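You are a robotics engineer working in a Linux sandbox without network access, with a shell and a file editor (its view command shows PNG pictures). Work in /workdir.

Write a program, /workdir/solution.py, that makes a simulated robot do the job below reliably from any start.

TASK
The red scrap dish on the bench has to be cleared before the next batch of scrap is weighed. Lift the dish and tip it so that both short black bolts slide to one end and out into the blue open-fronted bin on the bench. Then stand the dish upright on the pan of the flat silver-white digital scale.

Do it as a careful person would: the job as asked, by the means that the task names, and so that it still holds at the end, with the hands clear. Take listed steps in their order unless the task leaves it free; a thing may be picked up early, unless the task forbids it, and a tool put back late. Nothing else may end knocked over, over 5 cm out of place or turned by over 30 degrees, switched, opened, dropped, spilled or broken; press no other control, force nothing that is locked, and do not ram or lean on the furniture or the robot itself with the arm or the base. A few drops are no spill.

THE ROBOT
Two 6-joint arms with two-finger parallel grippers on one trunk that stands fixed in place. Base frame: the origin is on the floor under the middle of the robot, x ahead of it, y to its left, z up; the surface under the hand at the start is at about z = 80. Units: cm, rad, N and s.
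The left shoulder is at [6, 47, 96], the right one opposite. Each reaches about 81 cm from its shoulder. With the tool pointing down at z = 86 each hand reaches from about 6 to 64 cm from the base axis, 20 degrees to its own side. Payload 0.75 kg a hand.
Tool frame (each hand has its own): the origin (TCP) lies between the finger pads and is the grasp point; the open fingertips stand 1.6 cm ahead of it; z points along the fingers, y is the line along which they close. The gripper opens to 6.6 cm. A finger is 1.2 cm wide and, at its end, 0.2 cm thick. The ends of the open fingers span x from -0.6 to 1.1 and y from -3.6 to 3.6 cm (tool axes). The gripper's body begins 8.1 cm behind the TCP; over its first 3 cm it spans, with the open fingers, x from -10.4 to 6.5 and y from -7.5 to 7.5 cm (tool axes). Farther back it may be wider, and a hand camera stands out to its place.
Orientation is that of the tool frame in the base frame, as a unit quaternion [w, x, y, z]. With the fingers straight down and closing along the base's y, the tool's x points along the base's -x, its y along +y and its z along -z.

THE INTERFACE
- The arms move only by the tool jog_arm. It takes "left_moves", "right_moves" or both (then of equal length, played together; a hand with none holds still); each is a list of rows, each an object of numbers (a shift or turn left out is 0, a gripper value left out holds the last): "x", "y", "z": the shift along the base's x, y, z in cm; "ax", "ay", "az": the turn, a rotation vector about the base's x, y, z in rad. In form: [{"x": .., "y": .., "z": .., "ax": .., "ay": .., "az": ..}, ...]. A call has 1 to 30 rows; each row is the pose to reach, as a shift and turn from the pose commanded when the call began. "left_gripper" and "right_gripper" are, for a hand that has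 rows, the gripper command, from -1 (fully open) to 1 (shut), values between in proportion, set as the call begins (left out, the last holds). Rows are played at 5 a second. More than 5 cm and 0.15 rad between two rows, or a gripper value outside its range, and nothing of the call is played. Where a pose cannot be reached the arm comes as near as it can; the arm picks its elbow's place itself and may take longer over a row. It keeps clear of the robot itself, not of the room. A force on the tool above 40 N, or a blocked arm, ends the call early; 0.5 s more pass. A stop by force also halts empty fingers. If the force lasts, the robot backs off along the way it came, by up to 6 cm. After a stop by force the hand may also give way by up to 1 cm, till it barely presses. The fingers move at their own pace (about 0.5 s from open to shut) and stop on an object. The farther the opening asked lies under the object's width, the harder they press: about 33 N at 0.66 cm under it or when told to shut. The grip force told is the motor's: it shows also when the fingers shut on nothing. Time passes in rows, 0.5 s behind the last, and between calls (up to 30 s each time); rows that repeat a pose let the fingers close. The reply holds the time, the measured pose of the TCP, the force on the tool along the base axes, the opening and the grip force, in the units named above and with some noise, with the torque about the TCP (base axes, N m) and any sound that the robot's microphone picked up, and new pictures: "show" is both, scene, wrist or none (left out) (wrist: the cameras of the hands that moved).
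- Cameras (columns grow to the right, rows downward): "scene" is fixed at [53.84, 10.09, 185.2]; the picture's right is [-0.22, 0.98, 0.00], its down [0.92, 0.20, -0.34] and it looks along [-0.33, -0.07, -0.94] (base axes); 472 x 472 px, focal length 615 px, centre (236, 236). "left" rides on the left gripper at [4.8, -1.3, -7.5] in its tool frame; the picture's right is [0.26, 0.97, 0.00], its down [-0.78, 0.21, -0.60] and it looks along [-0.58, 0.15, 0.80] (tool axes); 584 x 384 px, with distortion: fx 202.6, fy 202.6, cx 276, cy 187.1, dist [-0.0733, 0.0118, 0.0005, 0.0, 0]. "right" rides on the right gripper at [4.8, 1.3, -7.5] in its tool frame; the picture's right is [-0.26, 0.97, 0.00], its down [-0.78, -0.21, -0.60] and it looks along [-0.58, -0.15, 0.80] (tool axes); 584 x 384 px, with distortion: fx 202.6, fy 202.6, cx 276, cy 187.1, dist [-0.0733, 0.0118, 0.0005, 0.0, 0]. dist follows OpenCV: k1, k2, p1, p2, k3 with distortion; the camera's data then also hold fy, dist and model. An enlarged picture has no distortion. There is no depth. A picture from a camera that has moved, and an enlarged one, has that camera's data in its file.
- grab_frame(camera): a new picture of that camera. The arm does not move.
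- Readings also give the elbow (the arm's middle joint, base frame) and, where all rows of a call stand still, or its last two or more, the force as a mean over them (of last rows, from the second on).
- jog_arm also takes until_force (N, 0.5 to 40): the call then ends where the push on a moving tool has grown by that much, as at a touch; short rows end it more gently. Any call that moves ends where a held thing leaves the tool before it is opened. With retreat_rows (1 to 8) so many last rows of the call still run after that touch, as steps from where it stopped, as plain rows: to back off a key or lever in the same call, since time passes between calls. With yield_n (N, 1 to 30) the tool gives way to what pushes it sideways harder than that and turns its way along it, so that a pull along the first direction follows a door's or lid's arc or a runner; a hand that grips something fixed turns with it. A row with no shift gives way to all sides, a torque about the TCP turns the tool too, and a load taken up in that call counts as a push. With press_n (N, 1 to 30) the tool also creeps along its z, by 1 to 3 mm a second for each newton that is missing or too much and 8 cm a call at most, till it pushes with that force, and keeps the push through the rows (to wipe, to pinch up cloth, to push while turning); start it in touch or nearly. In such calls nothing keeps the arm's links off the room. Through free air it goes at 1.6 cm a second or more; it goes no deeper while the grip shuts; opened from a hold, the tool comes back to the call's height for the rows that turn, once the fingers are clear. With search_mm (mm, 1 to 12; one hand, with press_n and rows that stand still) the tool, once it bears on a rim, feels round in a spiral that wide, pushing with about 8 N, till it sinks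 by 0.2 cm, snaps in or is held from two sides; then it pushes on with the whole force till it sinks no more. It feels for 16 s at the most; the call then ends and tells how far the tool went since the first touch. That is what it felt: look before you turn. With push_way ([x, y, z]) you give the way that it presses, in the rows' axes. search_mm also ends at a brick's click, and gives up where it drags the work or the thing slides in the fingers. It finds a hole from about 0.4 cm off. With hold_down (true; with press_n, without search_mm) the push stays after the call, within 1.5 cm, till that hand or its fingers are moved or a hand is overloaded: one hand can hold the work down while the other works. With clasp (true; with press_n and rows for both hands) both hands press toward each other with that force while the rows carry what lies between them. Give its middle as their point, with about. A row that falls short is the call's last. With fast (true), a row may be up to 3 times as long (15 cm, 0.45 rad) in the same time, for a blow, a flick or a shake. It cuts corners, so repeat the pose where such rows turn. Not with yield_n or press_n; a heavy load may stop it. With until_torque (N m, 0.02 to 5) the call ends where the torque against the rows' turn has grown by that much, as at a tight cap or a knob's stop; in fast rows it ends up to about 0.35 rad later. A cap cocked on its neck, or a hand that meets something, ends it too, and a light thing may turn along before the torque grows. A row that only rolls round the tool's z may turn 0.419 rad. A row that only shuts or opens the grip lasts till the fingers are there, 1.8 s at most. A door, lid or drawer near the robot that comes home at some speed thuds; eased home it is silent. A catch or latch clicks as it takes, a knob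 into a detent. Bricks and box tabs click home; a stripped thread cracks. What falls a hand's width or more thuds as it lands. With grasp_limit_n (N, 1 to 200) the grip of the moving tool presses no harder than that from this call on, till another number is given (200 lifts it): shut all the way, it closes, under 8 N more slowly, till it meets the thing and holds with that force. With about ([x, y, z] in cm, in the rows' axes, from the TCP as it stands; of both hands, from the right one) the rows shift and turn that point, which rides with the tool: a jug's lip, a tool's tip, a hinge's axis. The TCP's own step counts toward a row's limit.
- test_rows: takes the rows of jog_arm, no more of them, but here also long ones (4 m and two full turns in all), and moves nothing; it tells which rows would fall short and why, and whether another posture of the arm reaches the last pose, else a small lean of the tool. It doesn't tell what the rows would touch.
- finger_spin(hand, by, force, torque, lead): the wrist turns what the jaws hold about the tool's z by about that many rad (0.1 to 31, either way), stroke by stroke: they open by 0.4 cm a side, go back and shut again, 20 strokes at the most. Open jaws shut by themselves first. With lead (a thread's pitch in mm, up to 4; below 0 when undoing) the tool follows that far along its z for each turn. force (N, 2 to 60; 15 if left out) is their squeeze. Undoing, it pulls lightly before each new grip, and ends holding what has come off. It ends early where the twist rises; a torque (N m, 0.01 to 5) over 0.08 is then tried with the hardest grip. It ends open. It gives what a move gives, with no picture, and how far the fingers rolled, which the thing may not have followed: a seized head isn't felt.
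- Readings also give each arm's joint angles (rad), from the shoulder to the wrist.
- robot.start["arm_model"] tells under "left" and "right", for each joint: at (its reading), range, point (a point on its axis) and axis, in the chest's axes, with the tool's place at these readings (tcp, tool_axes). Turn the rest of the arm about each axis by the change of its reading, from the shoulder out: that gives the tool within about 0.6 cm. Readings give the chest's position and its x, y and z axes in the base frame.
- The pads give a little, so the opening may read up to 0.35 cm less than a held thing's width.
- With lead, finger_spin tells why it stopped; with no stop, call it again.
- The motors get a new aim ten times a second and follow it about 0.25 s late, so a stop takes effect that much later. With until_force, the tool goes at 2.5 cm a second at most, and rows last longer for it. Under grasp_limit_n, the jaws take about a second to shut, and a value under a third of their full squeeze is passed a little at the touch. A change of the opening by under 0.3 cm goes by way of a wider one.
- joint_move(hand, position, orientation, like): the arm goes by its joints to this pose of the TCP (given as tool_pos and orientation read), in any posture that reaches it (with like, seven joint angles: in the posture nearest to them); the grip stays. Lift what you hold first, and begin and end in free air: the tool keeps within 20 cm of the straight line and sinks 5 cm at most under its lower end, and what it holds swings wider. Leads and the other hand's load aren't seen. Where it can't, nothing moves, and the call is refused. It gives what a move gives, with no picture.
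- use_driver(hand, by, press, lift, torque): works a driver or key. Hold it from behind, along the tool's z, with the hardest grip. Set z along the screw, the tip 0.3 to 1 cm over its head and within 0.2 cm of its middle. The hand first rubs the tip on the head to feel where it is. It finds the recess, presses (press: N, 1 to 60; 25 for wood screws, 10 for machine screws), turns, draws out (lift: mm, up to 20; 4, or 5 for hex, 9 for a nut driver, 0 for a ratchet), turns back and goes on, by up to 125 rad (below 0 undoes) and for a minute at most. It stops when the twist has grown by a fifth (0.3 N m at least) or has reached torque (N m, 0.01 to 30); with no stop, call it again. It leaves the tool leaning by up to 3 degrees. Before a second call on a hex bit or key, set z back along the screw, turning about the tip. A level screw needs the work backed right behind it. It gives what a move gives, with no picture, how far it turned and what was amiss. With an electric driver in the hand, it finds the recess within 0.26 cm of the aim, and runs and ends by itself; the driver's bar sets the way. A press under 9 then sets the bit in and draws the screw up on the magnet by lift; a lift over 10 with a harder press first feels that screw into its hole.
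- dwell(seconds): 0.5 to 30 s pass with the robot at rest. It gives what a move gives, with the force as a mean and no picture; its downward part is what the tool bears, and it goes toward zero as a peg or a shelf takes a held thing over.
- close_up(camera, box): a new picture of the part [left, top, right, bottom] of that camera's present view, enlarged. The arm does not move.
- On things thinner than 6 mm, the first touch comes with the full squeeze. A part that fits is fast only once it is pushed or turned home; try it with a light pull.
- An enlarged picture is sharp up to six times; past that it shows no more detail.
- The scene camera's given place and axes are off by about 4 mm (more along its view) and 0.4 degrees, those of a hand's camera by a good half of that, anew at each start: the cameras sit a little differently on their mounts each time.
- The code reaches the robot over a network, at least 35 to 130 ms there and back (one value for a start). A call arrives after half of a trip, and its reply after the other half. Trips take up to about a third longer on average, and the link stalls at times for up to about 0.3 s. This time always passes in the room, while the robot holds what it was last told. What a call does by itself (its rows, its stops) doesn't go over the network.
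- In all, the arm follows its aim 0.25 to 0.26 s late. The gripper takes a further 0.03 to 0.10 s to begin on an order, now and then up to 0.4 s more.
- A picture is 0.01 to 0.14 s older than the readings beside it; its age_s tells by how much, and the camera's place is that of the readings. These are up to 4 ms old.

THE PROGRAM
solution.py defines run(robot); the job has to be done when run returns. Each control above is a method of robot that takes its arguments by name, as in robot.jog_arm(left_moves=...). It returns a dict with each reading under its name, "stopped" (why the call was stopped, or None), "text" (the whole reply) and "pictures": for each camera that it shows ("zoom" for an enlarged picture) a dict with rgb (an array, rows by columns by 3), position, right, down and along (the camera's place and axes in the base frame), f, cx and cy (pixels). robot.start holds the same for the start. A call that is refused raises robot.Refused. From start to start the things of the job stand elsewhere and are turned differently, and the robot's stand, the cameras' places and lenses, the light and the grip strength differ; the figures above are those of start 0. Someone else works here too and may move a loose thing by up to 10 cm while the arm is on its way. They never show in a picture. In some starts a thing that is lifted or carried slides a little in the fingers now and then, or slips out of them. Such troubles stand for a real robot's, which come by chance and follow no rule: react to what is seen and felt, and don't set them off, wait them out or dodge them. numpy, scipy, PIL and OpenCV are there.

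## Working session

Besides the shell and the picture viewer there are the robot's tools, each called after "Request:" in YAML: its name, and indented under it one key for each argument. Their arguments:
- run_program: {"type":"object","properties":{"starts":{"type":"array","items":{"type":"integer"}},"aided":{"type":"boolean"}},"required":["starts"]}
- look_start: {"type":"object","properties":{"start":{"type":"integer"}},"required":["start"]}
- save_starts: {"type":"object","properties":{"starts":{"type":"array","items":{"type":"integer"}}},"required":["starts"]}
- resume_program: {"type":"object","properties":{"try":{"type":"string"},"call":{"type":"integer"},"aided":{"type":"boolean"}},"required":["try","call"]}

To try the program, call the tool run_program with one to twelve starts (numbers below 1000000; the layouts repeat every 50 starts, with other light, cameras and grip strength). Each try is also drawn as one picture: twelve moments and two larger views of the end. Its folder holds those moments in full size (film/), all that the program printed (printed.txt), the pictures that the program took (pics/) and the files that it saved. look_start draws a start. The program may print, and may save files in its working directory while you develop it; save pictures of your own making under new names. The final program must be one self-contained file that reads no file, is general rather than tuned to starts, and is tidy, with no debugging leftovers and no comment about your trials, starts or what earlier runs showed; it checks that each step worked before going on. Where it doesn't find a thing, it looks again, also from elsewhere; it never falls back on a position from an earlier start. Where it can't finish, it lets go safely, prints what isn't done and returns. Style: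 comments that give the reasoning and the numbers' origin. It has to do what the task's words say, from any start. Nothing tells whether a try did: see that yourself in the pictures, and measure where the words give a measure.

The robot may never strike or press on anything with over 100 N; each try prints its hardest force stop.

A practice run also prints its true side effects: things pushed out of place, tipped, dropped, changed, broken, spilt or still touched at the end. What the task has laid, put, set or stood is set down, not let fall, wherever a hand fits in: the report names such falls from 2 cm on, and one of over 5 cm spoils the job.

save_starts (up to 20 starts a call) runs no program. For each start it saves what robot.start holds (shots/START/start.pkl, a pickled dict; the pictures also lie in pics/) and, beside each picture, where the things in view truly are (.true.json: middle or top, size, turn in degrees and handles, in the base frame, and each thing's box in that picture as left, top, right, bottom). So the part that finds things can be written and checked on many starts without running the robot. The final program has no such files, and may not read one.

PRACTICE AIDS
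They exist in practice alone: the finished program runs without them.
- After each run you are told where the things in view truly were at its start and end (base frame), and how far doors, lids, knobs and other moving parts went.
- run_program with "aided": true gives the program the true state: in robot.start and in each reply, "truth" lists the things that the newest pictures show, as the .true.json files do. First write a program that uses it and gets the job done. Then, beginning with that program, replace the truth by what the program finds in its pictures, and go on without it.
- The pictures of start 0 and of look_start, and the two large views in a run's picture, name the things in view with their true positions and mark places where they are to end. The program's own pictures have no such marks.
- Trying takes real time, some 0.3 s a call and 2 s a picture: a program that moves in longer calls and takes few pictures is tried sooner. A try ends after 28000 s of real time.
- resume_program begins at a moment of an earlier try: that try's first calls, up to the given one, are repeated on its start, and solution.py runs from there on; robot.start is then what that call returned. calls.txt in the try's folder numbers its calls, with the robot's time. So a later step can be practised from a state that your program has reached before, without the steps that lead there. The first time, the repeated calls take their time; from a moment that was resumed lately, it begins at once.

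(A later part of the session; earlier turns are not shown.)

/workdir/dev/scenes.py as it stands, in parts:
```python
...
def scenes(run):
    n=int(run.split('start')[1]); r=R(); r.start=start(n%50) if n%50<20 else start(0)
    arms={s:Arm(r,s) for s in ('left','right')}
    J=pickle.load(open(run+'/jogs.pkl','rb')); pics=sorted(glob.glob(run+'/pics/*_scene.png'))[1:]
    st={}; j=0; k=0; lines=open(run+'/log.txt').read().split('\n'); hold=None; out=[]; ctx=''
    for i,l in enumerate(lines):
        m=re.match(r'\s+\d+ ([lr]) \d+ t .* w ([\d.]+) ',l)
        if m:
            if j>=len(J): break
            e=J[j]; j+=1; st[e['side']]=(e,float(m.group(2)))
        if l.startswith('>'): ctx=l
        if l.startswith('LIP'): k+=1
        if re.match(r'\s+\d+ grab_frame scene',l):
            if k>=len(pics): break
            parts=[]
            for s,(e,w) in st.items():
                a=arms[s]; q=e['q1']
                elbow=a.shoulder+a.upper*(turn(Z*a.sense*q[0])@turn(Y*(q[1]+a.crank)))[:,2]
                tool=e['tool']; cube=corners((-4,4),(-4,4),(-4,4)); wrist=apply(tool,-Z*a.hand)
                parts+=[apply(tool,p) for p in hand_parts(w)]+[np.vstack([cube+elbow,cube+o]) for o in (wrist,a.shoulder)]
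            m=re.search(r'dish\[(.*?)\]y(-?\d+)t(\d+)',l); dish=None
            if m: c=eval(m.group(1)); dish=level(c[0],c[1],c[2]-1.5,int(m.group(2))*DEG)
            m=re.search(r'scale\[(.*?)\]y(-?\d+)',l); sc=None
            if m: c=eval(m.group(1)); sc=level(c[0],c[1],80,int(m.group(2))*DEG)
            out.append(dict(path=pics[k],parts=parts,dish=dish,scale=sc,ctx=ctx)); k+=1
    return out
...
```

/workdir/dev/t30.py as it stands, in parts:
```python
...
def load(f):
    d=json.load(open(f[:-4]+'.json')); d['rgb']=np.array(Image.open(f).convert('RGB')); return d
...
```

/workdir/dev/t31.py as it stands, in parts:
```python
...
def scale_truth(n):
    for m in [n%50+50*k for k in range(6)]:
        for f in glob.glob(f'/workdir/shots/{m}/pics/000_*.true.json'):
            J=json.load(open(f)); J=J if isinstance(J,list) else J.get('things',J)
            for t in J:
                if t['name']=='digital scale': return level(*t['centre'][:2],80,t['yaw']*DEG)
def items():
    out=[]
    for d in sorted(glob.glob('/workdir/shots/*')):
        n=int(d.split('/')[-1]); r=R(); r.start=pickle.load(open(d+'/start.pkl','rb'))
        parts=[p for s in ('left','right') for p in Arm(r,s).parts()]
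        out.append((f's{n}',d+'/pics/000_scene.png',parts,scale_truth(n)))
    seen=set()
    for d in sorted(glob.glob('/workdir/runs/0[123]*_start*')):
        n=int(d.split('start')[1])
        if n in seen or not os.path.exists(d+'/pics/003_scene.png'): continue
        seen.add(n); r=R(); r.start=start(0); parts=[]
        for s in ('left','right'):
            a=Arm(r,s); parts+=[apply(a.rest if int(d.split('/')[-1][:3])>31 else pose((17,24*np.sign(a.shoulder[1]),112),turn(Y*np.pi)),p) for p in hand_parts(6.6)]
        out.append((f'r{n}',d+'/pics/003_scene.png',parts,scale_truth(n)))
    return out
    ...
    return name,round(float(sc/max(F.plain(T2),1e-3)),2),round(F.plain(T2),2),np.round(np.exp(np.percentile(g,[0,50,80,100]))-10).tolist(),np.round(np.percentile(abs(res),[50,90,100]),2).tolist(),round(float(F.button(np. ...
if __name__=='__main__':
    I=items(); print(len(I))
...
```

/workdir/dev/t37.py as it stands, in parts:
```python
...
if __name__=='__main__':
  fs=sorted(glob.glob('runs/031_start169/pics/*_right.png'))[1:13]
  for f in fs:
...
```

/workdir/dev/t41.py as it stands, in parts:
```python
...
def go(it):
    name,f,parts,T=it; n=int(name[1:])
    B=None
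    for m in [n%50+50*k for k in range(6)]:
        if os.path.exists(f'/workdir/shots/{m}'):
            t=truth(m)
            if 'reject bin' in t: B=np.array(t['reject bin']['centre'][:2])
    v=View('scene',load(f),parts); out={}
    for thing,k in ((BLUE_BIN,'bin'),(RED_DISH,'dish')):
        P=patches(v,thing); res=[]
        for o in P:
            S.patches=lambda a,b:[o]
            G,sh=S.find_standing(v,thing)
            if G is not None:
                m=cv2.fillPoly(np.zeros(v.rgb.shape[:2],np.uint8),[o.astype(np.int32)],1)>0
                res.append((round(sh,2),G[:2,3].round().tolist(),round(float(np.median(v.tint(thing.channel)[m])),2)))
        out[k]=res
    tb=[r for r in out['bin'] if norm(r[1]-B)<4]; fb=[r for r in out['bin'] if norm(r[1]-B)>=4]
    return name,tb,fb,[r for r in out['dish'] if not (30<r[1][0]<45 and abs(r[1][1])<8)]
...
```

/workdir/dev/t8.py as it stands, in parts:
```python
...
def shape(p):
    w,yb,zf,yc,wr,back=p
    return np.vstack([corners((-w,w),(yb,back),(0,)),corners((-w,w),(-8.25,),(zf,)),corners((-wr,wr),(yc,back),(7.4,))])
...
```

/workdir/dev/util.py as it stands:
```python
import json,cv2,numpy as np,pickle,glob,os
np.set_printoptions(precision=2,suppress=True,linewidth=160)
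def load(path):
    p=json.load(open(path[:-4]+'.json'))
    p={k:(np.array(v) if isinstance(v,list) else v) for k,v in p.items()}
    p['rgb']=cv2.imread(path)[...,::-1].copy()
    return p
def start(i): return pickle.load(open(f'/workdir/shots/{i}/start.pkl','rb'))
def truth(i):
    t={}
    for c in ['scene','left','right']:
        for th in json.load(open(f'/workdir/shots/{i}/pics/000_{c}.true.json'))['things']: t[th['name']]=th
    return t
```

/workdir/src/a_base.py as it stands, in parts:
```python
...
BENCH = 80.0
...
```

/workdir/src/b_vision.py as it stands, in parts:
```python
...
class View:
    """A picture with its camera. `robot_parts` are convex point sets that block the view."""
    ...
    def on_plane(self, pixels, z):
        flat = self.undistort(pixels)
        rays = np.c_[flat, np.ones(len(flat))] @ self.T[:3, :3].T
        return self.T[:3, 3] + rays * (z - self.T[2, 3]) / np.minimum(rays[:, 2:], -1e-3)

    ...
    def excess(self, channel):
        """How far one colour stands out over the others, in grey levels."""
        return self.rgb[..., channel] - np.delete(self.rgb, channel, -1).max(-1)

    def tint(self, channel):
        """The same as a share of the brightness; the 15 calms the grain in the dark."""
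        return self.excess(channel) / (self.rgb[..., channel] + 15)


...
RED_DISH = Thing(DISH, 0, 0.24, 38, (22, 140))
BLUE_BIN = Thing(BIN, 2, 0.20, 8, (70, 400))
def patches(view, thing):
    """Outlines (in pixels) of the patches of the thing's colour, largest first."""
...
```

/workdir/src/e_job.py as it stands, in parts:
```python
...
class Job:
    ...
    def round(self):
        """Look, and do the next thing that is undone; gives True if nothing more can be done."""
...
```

View /workdir/dev/m.png

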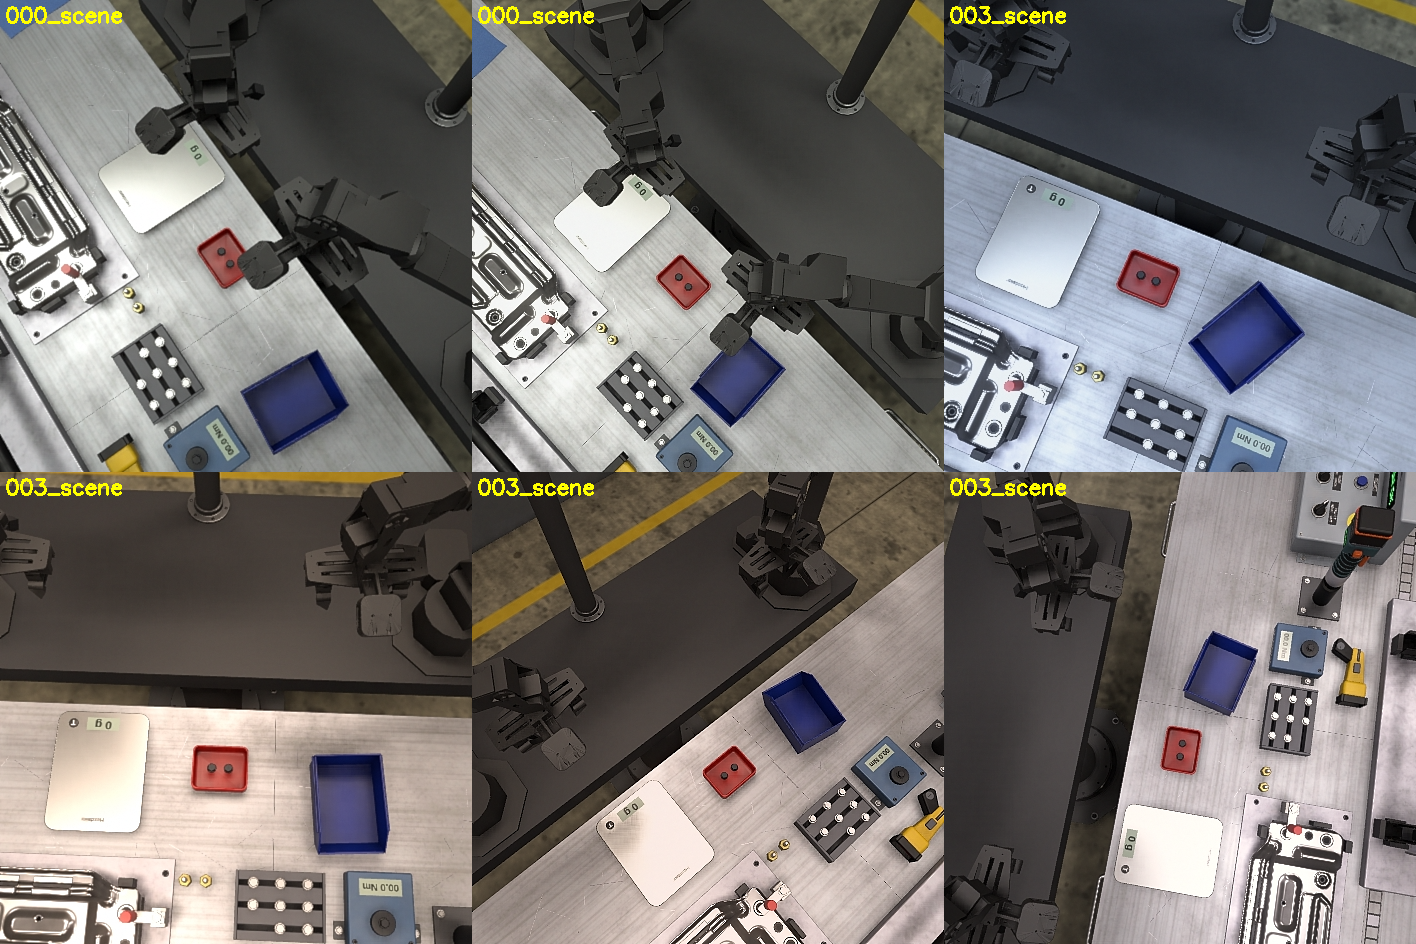

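```bash
cd /workdir/dev && cat > t42.py <<'E'
from t31 import *
def bin_at(n):
    for m in [n%50+50*k for k in range(6)]:
        if os.path.exists(f'/workdir/shots/{m}'):
            t=truth(m)
            if 'reject bin' in t: return np.array(t['reject bin']['centre'][:2])
def go(f):
    n=int(f.split('/')[3].split('start')[-1]); B=bin_at(n); p=load(f); hand='scene' not in f
    v=(HandView if hand else View)('x',p,[]); out=[]
    for o in patches(v,BLUE_BIN):
        m=cv2.fillPoly(np.zeros(v.rgb.shape[:2],np.uint8),[o.astype(np.int32)],1)>0
        g=v.on_plane(o,BENCH+3.7)[:,:2].astype(np.float32); (x,y),sd,_=cv2.minAreaRect(g)
        if not 40<sd[0]*sd[1]<500: continue
        r,gr,b=np.median(v.rgb[m],axis=0)
        out.append((hand,bool(norm(np.array([x,y])-B)<12),round(float((gr-r)/(b-r)),2),round(float(np.median(v.tint(2)[m])),2),round(x),round(y),f[9:]))
    return out
if __name__=='__main__':
    F=glob.glob('/workdir/shots/*/pics/000_*.png')+[f for d in glob.glob('/workdir/runs/0[123]*') for f in sorted(glob.glob(d+'/pics/*_scene.png'))[:12:2]+sorted(glob.glob(d+'/pics/*_left.png'))[:4]+sorted(glob.glob(d+'/pics/*_right.png'))[:2]]
    with Pool() as p: Rr=sum(p.map(go,F),[])
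    for hand in (False,True):
        for tr in (True,False):
            A=[r for r in Rr if r[0]==hand and r[1]==tr]; print('hand' if hand else 'scene',tr,len(A),'hue',np.percentile([r[2] for r in A],[0,1,50,99,100]),'tint',np.percentile([r[3] for r in A],[0,1,50,99,100]))
            print('   ',[r[2:] for r in sorted(A,key=lambda r:-r[2] if tr else r[2])[:3]])
E
OMP_NUM_THREADS=1 timeout 560 python3 t42.py
```

```text
scene True 830 hue [-0.1  -0.05  0.08  0.15  0.17] tint [0.28 0.31 0.39 0.53 0.65]
    [(0.17, 0.4, 38, 25, 'shots/205/pics/000_scene.png'), (0.17, 0.58, 39, 14, 'runs/030_start74/pics/088_scene.png'), (0.17, 0.65, 36, 20, 'runs/034_start273/pics/047_scene.png')]
scene False 128 hue [0.32 0.32 0.38 0.44 0.44] tint [0.2  0.21 0.21 0.29 0.3 ]
    [(0.32, 0.29, 33, -66, 'shots/207/pics/000_scene.png'), (0.32, 0.29, 33, -66, 'runs/033_start207/pics/000_scene.png'), (0.32, 0.29, 33, -66, 'runs/033_start207/pics/013_scene.png')]
hand True 561 hue [-0.09 -0.05  0.09  0.17  0.22] tint [0.26 0.29 0.45 0.6  0.64]
    [(0.22, 0.47, 38, 12, 'runs/026_start122/pics/046_left.png'), (0.21, 0.44, 49, 11, 'runs/031_start169/pics/015_right.png'), (0.19, 0.54, 37, 17, 'runs/016_start106/pics/000_right.png')]
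hand False 324 hue [0.11 0.2  0.37 0.48 0.49] tint [0.21 0.21 0.27 0.37 0.38]
    [(0.11, 0.35, 134, 110, 'shots/274/pics/000_left.png'), (0.11, 0.35, 134, 110, 'runs/034_start274/pics/000_left.png'), (0.18, 0.25, 163, 110, 'shots/274/pics/000_left.png')]
```

```bash
cd /workdir && grep -n "def patches" -A8 src/b_vision.py && ls runs | tail -3 && cd dev && cat > t43.py <<'E'
from t31 import *
def go(f):
    p=load(f); hand='left' in f or 'right' in f
    v=View('x',p,[]); out=[]
    for thing in (RED_DISH,BLUE_BIN):
        mask=(v.tint(thing.channel)>thing.tint)&(v.excess(thing.channel)>thing.excess)
        for o in patches(v,thing)[:1]:
            m=(cv2.fillPoly(np.zeros(v.rgb.shape[:2],np.uint8),[o.astype(np.int32)],1)>0)&mask
            if m.sum()<500: continue
            lo,mi,hi=np.sort(np.median(v.rgb[m],axis=0))
            out.append((thing.channel,'hand' if hand else f.split('_')[-1][:-4],round(float((mi-lo)/(hi-lo)),2),int(m.sum()),f[14:]))
    return out
if __name__=='__main__':
    F=[f for d in glob.glob('/workdir/runs/0[123]*') for f in sorted(glob.glob(d+'/pics/*.png'))[3::2]]
    with Pool() as p: Rr=sum(p.map(go,F,chunksize=20),[])
    for ch in (0,2):
        for k in ('scene','zoom','hand'):
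            A=[r for r in Rr if r[0]==ch and r[1]==k]
            print(ch,k,len(A),np.percentile([r[2] for r in A],[50,90,99,100]),[r[2:] for r in sorted(A,key=lambda r:-r[2])[:2]] if ch==0 else np.histogram([r[2] for r in A],[0,.15,.2,.24,.28,.32,1])[0])
E
OMP_NUM_THREADS=1 timeout 560 python3 t43.py
```

```text
109:def patches(view, thing):
110-    """Outlines (in pixels) of the patches of the thing's colour, largest first."""
111-    mask = (view.tint(thing.channel) > thing.tint) & (view.excess(thing.channel) > thing.excess)
112-    mask = cv2.morphologyEx(mask.astype(np.uint8), cv2.MORPH_OPEN, np.ones((2, 2), np.uint8))
113-    found = cv2.findContours(mask, cv2.RETR_EXTERNAL, cv2.CHAIN_APPROX_NONE)[0]
114-    found = sorted((c for c in found if len(c) > 30), key=cv2.contourArea, reverse=True)
115-    return [c[:, 0].astype(float) for c in found[:8]]
116-
117-
035_start326
035_start327
035_start329
0 scene 964 [0.02 0.05 0.08 0.11] [(0.11, 2103, '031_start153/pics/003_scene.png'), (0.11, 2102, '017_start153/pics/003_scene.png')]
0 zoom 515 [0.02 0.05 0.08 0.1 ] [(0.1, 57067, '031_start153/pics/068_zoom.png'), (0.1, 56757, '031_start153/pics/080_zoom.png')]
0 hand 1278 [0.02 0.05 0.08 0.12] [(0.12, 8399, '031_start153/pics/085_right.png'), (0.11, 20963, '031_start153/pics/099_right.png')]
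2 scene 985 [0.08 0.12 0.34 0.39] [964   7   0   0   0  14]
2 zoom 332 [0.08 0.13 0.16 0.18] [322  10   0   0   0   0]
2 hand 609 [0.1  0.16 0.43 0.48] [487  79   7   0   1  35]
```

```bash
cd /workdir && cat build.sh && wc -l src/* && cat src/a_base.py src/b_vision.py
```

```text
#!/bin/bash
cd /workdir
cat src/a_base.py src/b_vision.py src/c_arm.py src/d_plan.py src/e_job.py > solution.py
[ "$1" = dev ] && cat dev/hook.py >> solution.py
python3 -c "import ast;ast.parse(open('solution.py').read())" && wc -l solution.py
  153 src/a_base.py
  347 src/b_vision.py
  161 src/c_arm.py
  290 src/d_plan.py
  424 src/e_job.py
 1375 total
"""Tip the two bolts from the red dish into the blue bin, then stand the dish on the scale.

The dish (8 cm across) is wider than the gripper opens, so it is pinched by a long wall.
One arm cannot span both the bin and the scale, so the dish changes hands on the bench.
Each round begins with a fresh look and does the next thing that is still undone; a thing
that was moved or a dish that slipped is thus met by the same code as the plain case.

Lengths are in cm, angles in rad, poses are 4 x 4 matrices in the base frame.
"""
from contextlib import suppress
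from copy import copy
from dataclasses import dataclass
from functools import partial
from itertools import product

import cv2
import numpy as np
from numpy.linalg import inv, norm
from scipy.optimize import least_squares
from scipy.spatial.transform import Rotation

X, Y, Z = np.eye(3)
DEG = np.pi / 180


class Setback(Exception):
    """A step did not work out; the job goes on from a fresh look."""


# ---------------------------------------------------------------- geometry

def turn(vector):
    return cv2.Rodrigues(np.asarray(vector, float))[0]


def spin(axis, angles):
    """Rotation matrices about one axis for an array of angles."""
    return Rotation.from_rotvec(np.outer(angles, axis)).as_matrix()


def rotvec(matrix):
    return Rotation.from_matrix(matrix).as_rotvec()


def pose(position, axes=np.eye(3)):
    T = np.eye(4)
    T[:3, :3], T[:3, 3] = axes, position
    return T


def level(x, y, z, yaw):
    return pose((x, y, z), turn(Z * yaw))


def raised(T, height):
    return pose(Z * height) @ T


def apply(T, points):
    return np.asarray(points) @ T[:3, :3].T + T[:3, 3]


def yaw_of(T):
    return np.arctan2(T[1, 0], T[0, 0])


def tilt_of(T):
    return np.arccos(np.clip(T[2, 2], -1, 1))


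def wrap(angle):
    return (angle + np.pi) % (2 * np.pi) - np.pi


def apart(A, B):
    """Distance and angle between two poses."""
    return norm(A[:3, 3] - B[:3, 3]), norm(rotvec(A[:3, :3] @ B[:3, :3].T))


def blend(A, B, share):
    axes = turn(share * rotvec(B[:3, :3] @ A[:3, :3].T)) @ A[:3, :3]
    return pose(A[:3, 3] + share * (B[:3, 3] - A[:3, 3]), axes)


def corners(xs, ys, zs):
    return np.array(list(product(xs, ys, zs)), float)


def ring(half_x, half_y, radius, z):
    """Points round a level rectangle with rounded corners."""
    angle = (np.linspace(0, 1, 5) + np.arange(4)[:, None]).ravel() * np.pi / 2
    x = np.repeat([1, -1, -1, 1], 5) * (half_x - radius) + radius * np.cos(angle)
    y = np.repeat([1, 1, -1, -1], 5) * (half_y - radius) + radius * np.sin(angle)
    return np.c_[x, y, np.full(20, z)]


def outside(shape, points):
    """How far 2-D points lie outside the convex hull of a 2-D shape (below 0 inside)."""
    hull = shape[cv2.convexHull(shape.astype(np.float32), returnPoints=False)[:, 0]]
    edge = np.roll(hull, -1, 0) - hull
    normal = np.c_[edge[:, 1], -edge[:, 0]] / (norm(edge, axis=1, keepdims=True) + 1e-12)
    return (points @ normal.T - (hull * normal).sum(1)).max(-1)


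def corner_gap(a, b):
    """Distance from a square corner, given the distances from its two faces (below 0 inside)."""
    return np.hypot(np.maximum(a, 0), np.maximum(b, 0)) + np.minimum(np.maximum(a, b), 0)


def ground_gap(points, T, size):
    """Level distance of points from the ground plan of a box that stands at T."""
    over = np.abs(apply(inv(T), points)) - np.array(size) / 2
    return corner_gap(over[..., 0], over[..., 1])


# ---------------------------------------------------------------- the things
# Sizes are the things' own, details are measured in enlarged pictures. Each thing's frame
# lies in the middle of its underside.

BENCH = 80.0
DISH_SIZE = (10.0, 8.0, 3.0)
DISH_WALL = 0.3
DISH = np.vstack([ring(5 - inset, 4 - inset, 1.1 - inset, z)    # rim and foot are rounded
                  for inset, z in ((0.12, 3.0), (0, 2.9), (0, 0.5), (0.15, 0.15), (0.5, 0))])
BIN_SIZE = (12.1, 16.5, 7.5)             # over the rails along its sides
BIN = np.vstack([corners((-5.5, 5.5), (-5.9, 8.25), (0.0,)),       # floor
                 corners((-5.5, 5.5), (-8.25,), (3.4,)),           # low, sloping front at -y
                 corners((-6.05, 6.05), (-4.7, 8.25), (7.4,))])    # rails
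BIN_MOUTH = np.vstack([corners((-5.2, 5.2), (-7.9,), (3.4,)),
                       corners((-5.2, 5.2), (-4.7, 7.9), (7.4,))])
SCALE_SIZE = (17.0, 22.0, 1.8)
SCALE_CORNER = 2.2
BUTTON = np.array([5.5, -8.6, 1.8])      # the dark tare button, which must not be pressed
PAN = np.array([0.0, 1.8, 1.8])          # middle of the weighing area, clear of the display
BOLTS = 2
FINGERTIP = 1.6                          # ahead of the TCP


def hand_parts(opening):
    """Corners of the hand's convex parts in tool axes, fingers first (from side views of it)."""
    parts = []
    for side in (-1, 1):
        def section(xs, ys, z):
            return corners(xs, side * (opening / 2 + np.array(ys)), (z,))
        waist = section((-2.3, 2.1), (0.5, 2.6), -3.6)
        parts.append(np.vstack([section((-0.6, 0.6), (0, 0.2), FINGERTIP), waist]))
        parts.append(np.vstack([waist, section((-2.7, 3.0), (0.7, 3.0), -5.0),
                                section((-2.7, 3.0), (0.8, 3.0), -6.0),
                                section((-2.3, 2.3), (0.8, 3.0), -8.1)]))
    return parts + [corners((-2.3, 3.2), (-7.6, 7.6), (-8.1, -11.0)),     # finger rail
                    corners((3.0, 6.6), (-2.5, 2.5), (-7.5, -10.2)),      # camera
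                    corners((-3.0, -10.6), (-2.6, 2.6), (-10.2, -14.5)),  # bracket
                    corners((-3.5, 3.5), (-3.5, 3.5), (-11.0, -22.0))]    # wrist


# ---------------------------------------------------------------- seeing

class View:
    """A picture with its camera. `robot_parts` are convex point sets that block the view."""

    slack = 0.02      # round their outlines: 1.7 cm at the arms' distance from the scene camera
    standing = (5.0, 5.0, 0.05, 0.005, 0.005, 0.5)    # spread of a thing that stands level
    reach = np.inf    # how far away a thing may be for its place to be trusted

    def __init__(self, camera, picture, robot_parts):
        self.camera, self.robot_parts, self.cover = camera, robot_parts, []
        self.rgb = cv2.GaussianBlur(picture["rgb"].astype(np.float32), (0, 0), 0.7)
        axes = np.c_[picture["right"], picture["down"], picture["along"]]
        self.T = pose(picture["position"], Rotation.from_matrix(axes).as_matrix())
        self.K = np.array([[picture["f"], 0, picture["cx"]],
                           [0, picture.get("fy", picture["f"]), picture["cy"]], [0, 0, 1.0]])
        self.dist = np.array(picture.get("dist", np.zeros(5)), float)
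        self.size = np.array(self.rgb.shape[1::-1])

    def past(self, dish):
        """The same view, for things that a dish at this pose may cover."""
        view = copy(self)
        view.cover = [] if dish is None else [apply(dish, DISH)]
        return view

    def flatten(self, points):
        """Base-frame points on the ideal image plane at distance 1."""
        seen = (np.asarray(points) - self.T[:3, 3]) @ self.T[:3, :3]
        return seen[..., :2] / np.maximum(seen[..., 2:], 0.3)

    def pixels(self, points):
        flat = self.flatten(points)
        r2 = np.minimum((flat ** 2).sum(-1, keepdims=True), 5)    # the lens model's range
        flat = flat * (1 + self.dist[0] * r2 + self.dist[1] * r2 ** 2)
        return flat * self.K.diagonal()[:2] + self.K[:2, 2]

    def undistort(self, pixels):
        pixels = np.asarray(pixels, float).reshape(-1, 1, 2)
        return cv2.undistortPointsIter(pixels, self.K, self.dist, None, None, (3, 20, 1e-6))[:, 0]

    def on_plane(self, pixels, z):
        flat = self.undistort(pixels)
        rays = np.c_[flat, np.ones(len(flat))] @ self.T[:3, :3].T
        return self.T[:3, 3] + rays * (z - self.T[2, 3]) / np.minimum(rays[:, 2:], -1e-3)

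    def distance(self, point):
        return norm(point - self.T[:3, 3])

    def sample(self, image, points):
        """The image's values where a 2-D array of base-frame points is seen."""
        return cv2.remap(image, self.pixels(points).astype(np.float32), None, cv2.INTER_LINEAR,
                         borderMode=cv2.BORDER_REPLICATE)

    def clear(self, pixels):
        """Which pixels lie within the picture and are not covered."""
        flat = self.undistort(pixels)

        def under(shapes):
            return np.any([outside(self.flatten(s), flat) < self.slack for s in shapes], axis=0)

        covered = (under(self.robot_parts) & self.opaque(pixels)) | under(self.cover)
        return ((pixels > 2) & (pixels < self.size - 3)).all(1) & ~covered

    def opaque(self, pixels):
        return True

    def dark(self):
        """Fingers and bolts reach grey level 100 in bright light; the bench has 150 and more."""
        return self.rgb.max(-1) < 130

    def excess(self, channel):
        """How far one colour stands out over the others, in grey levels."""
        return self.rgb[..., channel] - np.delete(self.rgb, channel, -1).max(-1)

    def tint(self, channel):
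        """The same as a share of the brightness; the 15 calms the grain in the dark."""
        return self.excess(channel) / (self.rgb[..., channel] + 15)


class HandView(View):
    """The fingers are so near the lens that its mount's play shifts them by 30 pixels.
    So they are given a wide outline, of which only the dark grey part counts as finger."""

    slack = 0.1
    standing = (5.0, 5.0, 1.5, 0.1, 0.1, 0.5)    # the hand's read pose is off by up to 6 degrees
    reach = 36.0                                 # farther off, that makes more than 4 cm

    def opaque(self, pixels):
        finger = self.dark() & (self.excess(0) < RED_DISH.excess)
        columns, rows = np.clip(pixels, 0, self.size - 1).astype(int).T
        return cv2.dilate(finger.astype(np.uint8), np.ones((7, 7), np.uint8))[rows, columns] > 0


@dataclass(frozen=True)
class Thing:
    shape: np.ndarray
    channel: int
    tint: float       # halfway between the grey bench (under 0.1) and the thing's palest wall
    excess: float     # more than its reflection on the fingers (25 for the dish) shows
    area: tuple       # least and most cm^2 that it covers, seen from above


RED_DISH = Thing(DISH, 0, 0.24, 38, (22, 140))
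BLUE_BIN = Thing(BIN, 2, 0.20, 8, (70, 400))


def patches(view, thing):
    """Outlines (in pixels) of the patches of the thing's colour, largest first."""
    mask = (view.tint(thing.channel) > thing.tint) & (view.excess(thing.channel) > thing.excess)
    mask = cv2.morphologyEx(mask.astype(np.uint8), cv2.MORPH_OPEN, np.ones((2, 2), np.uint8))
    found = cv2.findContours(mask, cv2.RETR_EXTERNAL, cv2.CHAIN_APPROX_NONE)[0]
    found = sorted((c for c in found if len(c) > 30), key=cv2.contourArea, reverse=True)
    return [c[:, 0].astype(float) for c in found[:8]]


def fit_outline(view, thing, outline, guess, spread):
    """The pose near `guess` whose silhouette fits the outline, and the share of it that does.

    `spread` tells how far the guess may be off along and about the thing's own x, y and z.
    """
    step = np.roll(outline, -3, 0) - np.roll(outline, 3, 0)
    outward = np.c_[-step[:, 1], step[:, 0]] / (norm(step, axis=1, keepdims=True) + 1e-9)
    edge = (outline + 0.4 * outward)[::max(1, len(outline) // 200)]    # contours run inside
    flat, true_edge = view.undistort(edge), view.clear(edge)
    if true_edge.sum() < 20:
        return guess, 0.0
    distance = view.distance(guess[:3, 3])
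    grain = max(0.05, 0.7 * distance / view.K[0, 0])

    def moved(change):
        return guess @ pose(change[:3], turn(change[3:]))

    def gaps(change):
        return outside(view.flatten(apply(moved(change), thing.shape)), flat) * distance

    def misfit(change, scale):
        # Whatever covers the thing draws its outline inward, never outward: so points far
        # inside are forgiven and points outside are not.
        gap = gaps(change) / scale
        cost = np.where(gap > 0, 2 * np.sqrt(1 + gap ** 2) - 2, np.log1p(gap ** 2) * true_edge)
        return np.r_[np.sign(gap) * np.sqrt(cost), 2 * change / spread]

    change = np.zeros(6)
    for scale in (6 * grain, grain):
        change = least_squares(misfit, change, x_scale=[1, 1, 1, 0.2, 0.2, 0.2],
                               args=(scale,), max_nfev=25, ftol=1e-4).x
    gap = gaps(change)
    counted = true_edge | (gap > 3 * grain)
    return moved(change), float(np.mean(np.abs(gap[counted]) < 3 * grain))


HAND_EYE = (4.0, 4.0, 4.0, 0.15, 0.15, 0.3)       # what a hand camera's read pose may be off
PINCHED = (1.0, 0.15, 0.6, 0.03, 0.2, 0.03)       # a pinched wall can only slide in its plane
IN_AIR = (3.0, 3.0, 3.0, 0.1, 0.1, 0.1)


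def find_standing(view, thing):
    """Search a whole picture for a thing on the bench; gives its pose and the fit's share."""
    best, best_share = None, 0.0
    height = thing.shape[:, 2].max()
    for outline in patches(view, thing):
        ground = view.on_plane(outline, BENCH + height / 2)[:, :2].astype(np.float32)
        (x, y), sides, angle = cv2.minAreaRect(ground)
        if (not thing.area[0] < sides[0] * sides[1] < thing.area[1]
                or view.distance((x, y, BENCH)) > view.reach):
            continue
        for quarter in range(4 if thing is BLUE_BIN else 2):
            guess = level(x, y, BENCH, (angle + 90 * quarter) * DEG)
            T, share = fit_outline(view, thing, outline, guess, view.standing)
            if share > best_share:
                best, best_share = T, share
    return best, best_share


def track(view, thing, guess, spread):
    """Fit a thing that should be near `guess`; gives its pose and the fit's share."""
    shape = view.flatten(apply(guess, thing.shape))
    for outline in patches(view, thing):
        flat = view.undistort(outline)
        if np.median(outside(shape, flat)) * view.distance(guess[:3, 3]) < 3:
            # Bays in the outline are highlights, bolts or the robot, never the thing's edge.
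            return fit_outline(view, thing, outline[outside(flat, flat) * view.K[0, 0] > -4],
                               guess, spread)
    return guess, 0.0


class ScaleFinder:
    """The scale has the bench's own grey, so it is known by its edge and its dark button."""

    def __init__(self, view):
        self.view = view
        self.grey = np.log(view.rgb.mean(-1) + 10)
        # Edge points with their normals, 16 to a side, short of the rounded corners.
        run, points, normals = np.linspace(-1, 1, 16)[:, None], [], []
        half = np.array(SCALE_SIZE) / 2
        for out, along in ((X, Y), (-X, Y), (Y, X), (-Y, X)):
            points.append(out * half + run * along * (half - SCALE_CORNER) + Z * SCALE_SIZE[2])
            normals.append(np.tile(out, (16, 1)))
        self.points, self.normals = np.vstack(points), np.vstack(normals)

    def greys(self, states, points):
        """Log brightness at points of the scale, for rows of its x, y and yaw."""
        placed = points.reshape(-1, 3) @ spin(Z, states[:, 2]).transpose(0, 2, 1)
        placed += np.c_[states[:, :2], np.full(len(states), BENCH)][:, None]
        return self.view.sample(self.grey, placed).reshape(len(states), *points.shape[:-1])

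    def contrast(self, states, inward):
        """For each edge point, the range of log brightness over these distances inward."""
        points = self.points - np.asarray(inward)[:, None, None] * self.normals
        return np.ptp(self.greys(states, points), axis=1)

    def button(self, states):
        """How much darker the button's place is than its surround (0 to 1)."""
        angle = np.linspace(0, 2 * np.pi, 12, endpoint=False)
        circle = np.c_[np.cos(angle), np.sin(angle), 0 * angle]
        spot, surround = np.median(
            self.greys(states, BUTTON + np.array([0.65 * circle, 1.6 * circle])), axis=2).T
        return np.clip((surround - spot) / 0.4, 0, 1)

    def plain(self, T):
        """The share of the uncovered pan that is light and smooth. Being polished steel, it
        may grow three times as bright from one corner to the other."""
        grid = corners(np.linspace(-7, 7, 8), np.linspace(-4, 9, 8), SCALE_SIZE[2:])
        grid = grid[self.view.clear(self.view.pixels(apply(T, grid)))]
        if len(grid) < 8:
            return 1.0
        grey = self.view.sample(self.grey, apply(T, grid)[None])[0]
        trend = grid @ np.linalg.lstsq(grid, grey, rcond=None)[0]
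        return float(np.mean((np.abs(grey - trend) < 0.35) & (grey > np.log(75))))

    def in_sight(self, T):
        """Which of the edge points are uncovered, and whether the button is."""
        visible = self.view.clear(self.view.pixels(apply(T, np.vstack([self.points, BUTTON]))))
        return visible[:-1], visible[-1]

    def refine(self, T):
        """The best pose near T and its score, which is 0.8 to 1 for the scale."""
        steps = np.arange(-4, 5)
        for step, reach in ((0.4, 0.5), (0.2, 0.5), (0.1, 0.35)):
            edge_visible, button_visible = self.in_sight(T)
            if min(edge_visible[:32].sum(), edge_visible[32:].sum()) < 8:
                return T, 0.0
            changes = step * corners(steps, steps, steps[1:-1] / 14)    # 14 cm to a corner
            states = changes + (*T[:2, 3], yaw_of(T))
            # A line all round (the bench's grain makes 0.03), none just inside, and the button.
            line = np.minimum(self.contrast(states, np.linspace(-reach, reach, 5)) / 0.12, 1)
            clutter = np.minimum(self.contrast(states, (0.8, 1.3)) / 0.25, 1)
            button = self.button(states) if button_visible else 0.7
            scores = (line - clutter)[:, edge_visible].mean(1) + 0.3 * (button - 1)
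            x, y, yaw = states[np.argsort(scores)[-5:]].mean(0)
            T = level(x, y, BENCH, yaw)
        return T, scores.max() * self.plain(T)

    def search(self):
        """The best pose and its score, from a plan view of all that is within reach."""
        cell, margin = 0.4, 36    # the margin, in cells, holds the scale's half diagonal
        xs, ys = np.arange(5, 80, cell), np.arange(-75, 75, cell)
        ground = corners(xs, ys, (BENCH + SCALE_SIZE[2],)).reshape(len(xs), len(ys), 3)
        slope = np.dstack(np.gradient(self.view.sample(self.grey, ground)))
        visible = self.view.clear(self.view.pixels(ground.reshape(-1, 3))).reshape(len(xs), -1)
        busy = np.minimum(norm(slope, axis=-1) / 0.06, 1) * visible
        inside = corners(np.linspace(-7, 7, 6), np.linspace(-5, 7, 6), (0,))

        def mean_at(image, offsets):
            rows, columns = np.array(image.shape) - 2 * margin
            cells = np.round(offsets[:, :2] / cell).astype(int) + margin
            return sum(image[i:i + rows, j:j + columns] for i, j in cells) / len(cells)

        tried = []
        for yaw in np.arange(0, 180, 3) * DEG:
            axes = turn(Z * yaw)
            lead = np.abs(slope @ axes[:2, 0]) - np.abs(slope @ axes[:2, 1])
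            match = -mean_at(busy, inside @ axes.T)
            for sign, points in ((1, self.points[:32]), (-1, self.points[32:])):
                line = cv2.dilate(np.clip(sign * lead / 0.04, 0, 1), np.ones((3, 3), np.uint8))
                match = match + mean_at(np.where(visible, line, 0.4), points @ axes.T) / 2
            peaks = (match == cv2.dilate(match, np.ones((7, 7), np.uint8))) & (match > 0.3)
            tried += [(match[i, j], xs[i + margin], ys[j + margin], yaw)
                      for i, j in np.argwhere(peaks)]
        picked = []
        for _, x, y, yaw in sorted(tried, reverse=True):
            if len(picked) < 6 and all(np.hypot(x - a, y - b) > 1.5 for a, b, _ in picked):
                picked.append((x, y, yaw))
        found = [self.refine(level(x, y, BENCH, yaw + flip))
                 for x, y, yaw in picked for flip in (0, np.pi)]
        return max((entry for entry in found if self.unmistakable(entry[0])),
                   key=lambda entry: entry[1], default=(None, 0.0))

    def unmistakable(self, T):
        """The bench's edge and grain can pass for the scale's sides, but not for its button."""
        edge_visible, button_visible = self.in_sight(T)
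        dark = self.button(np.array([[T[0, 3], T[1, 3], yaw_of(T)]]))[0] > 0.4
        near = self.view.distance(T[:3, 3]) < self.view.reach
        return near and edge_visible.mean() > 0.6 and button_visible and dark


def within(view, shape):
    """Mask of the uncovered pixels that lie inside the outline of a convex shape."""
    hull = cv2.convexHull(np.round(view.pixels(shape)).astype(np.int32))
    mask = cv2.fillConvexPoly(np.zeros(view.rgb.shape[:2], np.uint8), hull, 1) > 0
    if mask.any():
        mask[mask] = view.clear(np.argwhere(mask)[:, ::-1])
    return mask


def disc(diameter):
    size = max(3, int(diameter) | 1)
    return cv2.getStructuringElement(cv2.MORPH_ELLIPSE, (size, size))


def bolts_in(view, mask, middle):
    """Places of the bolts that a mask shows near the point `middle`, and at its height.

    A bolt covers 2 to 3.2 cm^2 whichever way it lies; a patch of over 4 is two bolts.
    """
    per_cm = view.K[0, 0] / ((middle - view.T[:3, 3]) @ view.T[:3, 2])
    mask = cv2.morphologyEx(mask.astype(np.uint8), cv2.MORPH_CLOSE, disc(0.3 * per_cm))
    mask = cv2.morphologyEx(mask, cv2.MORPH_OPEN, disc(0.45 * per_cm))
    count, labels = cv2.connectedComponents(mask)
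    places = []
    for label in range(1, count):
        pixels = np.argwhere(labels == label)[:, ::-1]
        area = len(pixels) / per_cm ** 2
        if 0.6 < area < 9:
            lengthwise = np.linalg.eigh(np.cov(pixels.T))[1][:, 1]
            parts = np.array_split(pixels[np.argsort(pixels @ lengthwise)], 2 if area > 4 else 1)
            places += [view.on_plane(part.mean(0), middle[2])[0] for part in parts]
    return places


def bolts_in_dish(view, dish):
    """A bolt mirrors up to a fifth of the dish's red. Glare has as little, but is not dark."""
    rim, red = within(view, apply(dish, ring(4.7, 3.7, 0.8, 3.0))), view.excess(0)
    if not rim.any():
        return []
    return bolts_in(view, rim & view.dark() & (red < 0.33 * np.median(red[rim])),
                    apply(dish, Z * 1.6))


def bolts_in_bin(view, bin_pose):
    """Even the shaded corners keep a third of the bin's blue; a bolt has less than a fifth."""
    mouth, blue = within(view, apply(bin_pose, BIN_MOUTH)), view.excess(2)
    if not mouth.any():
        return []
    return bolts_in(view, mouth & (blue < 0.23 * np.median(blue[mouth])), apply(bin_pose, Z * 1.2))
```

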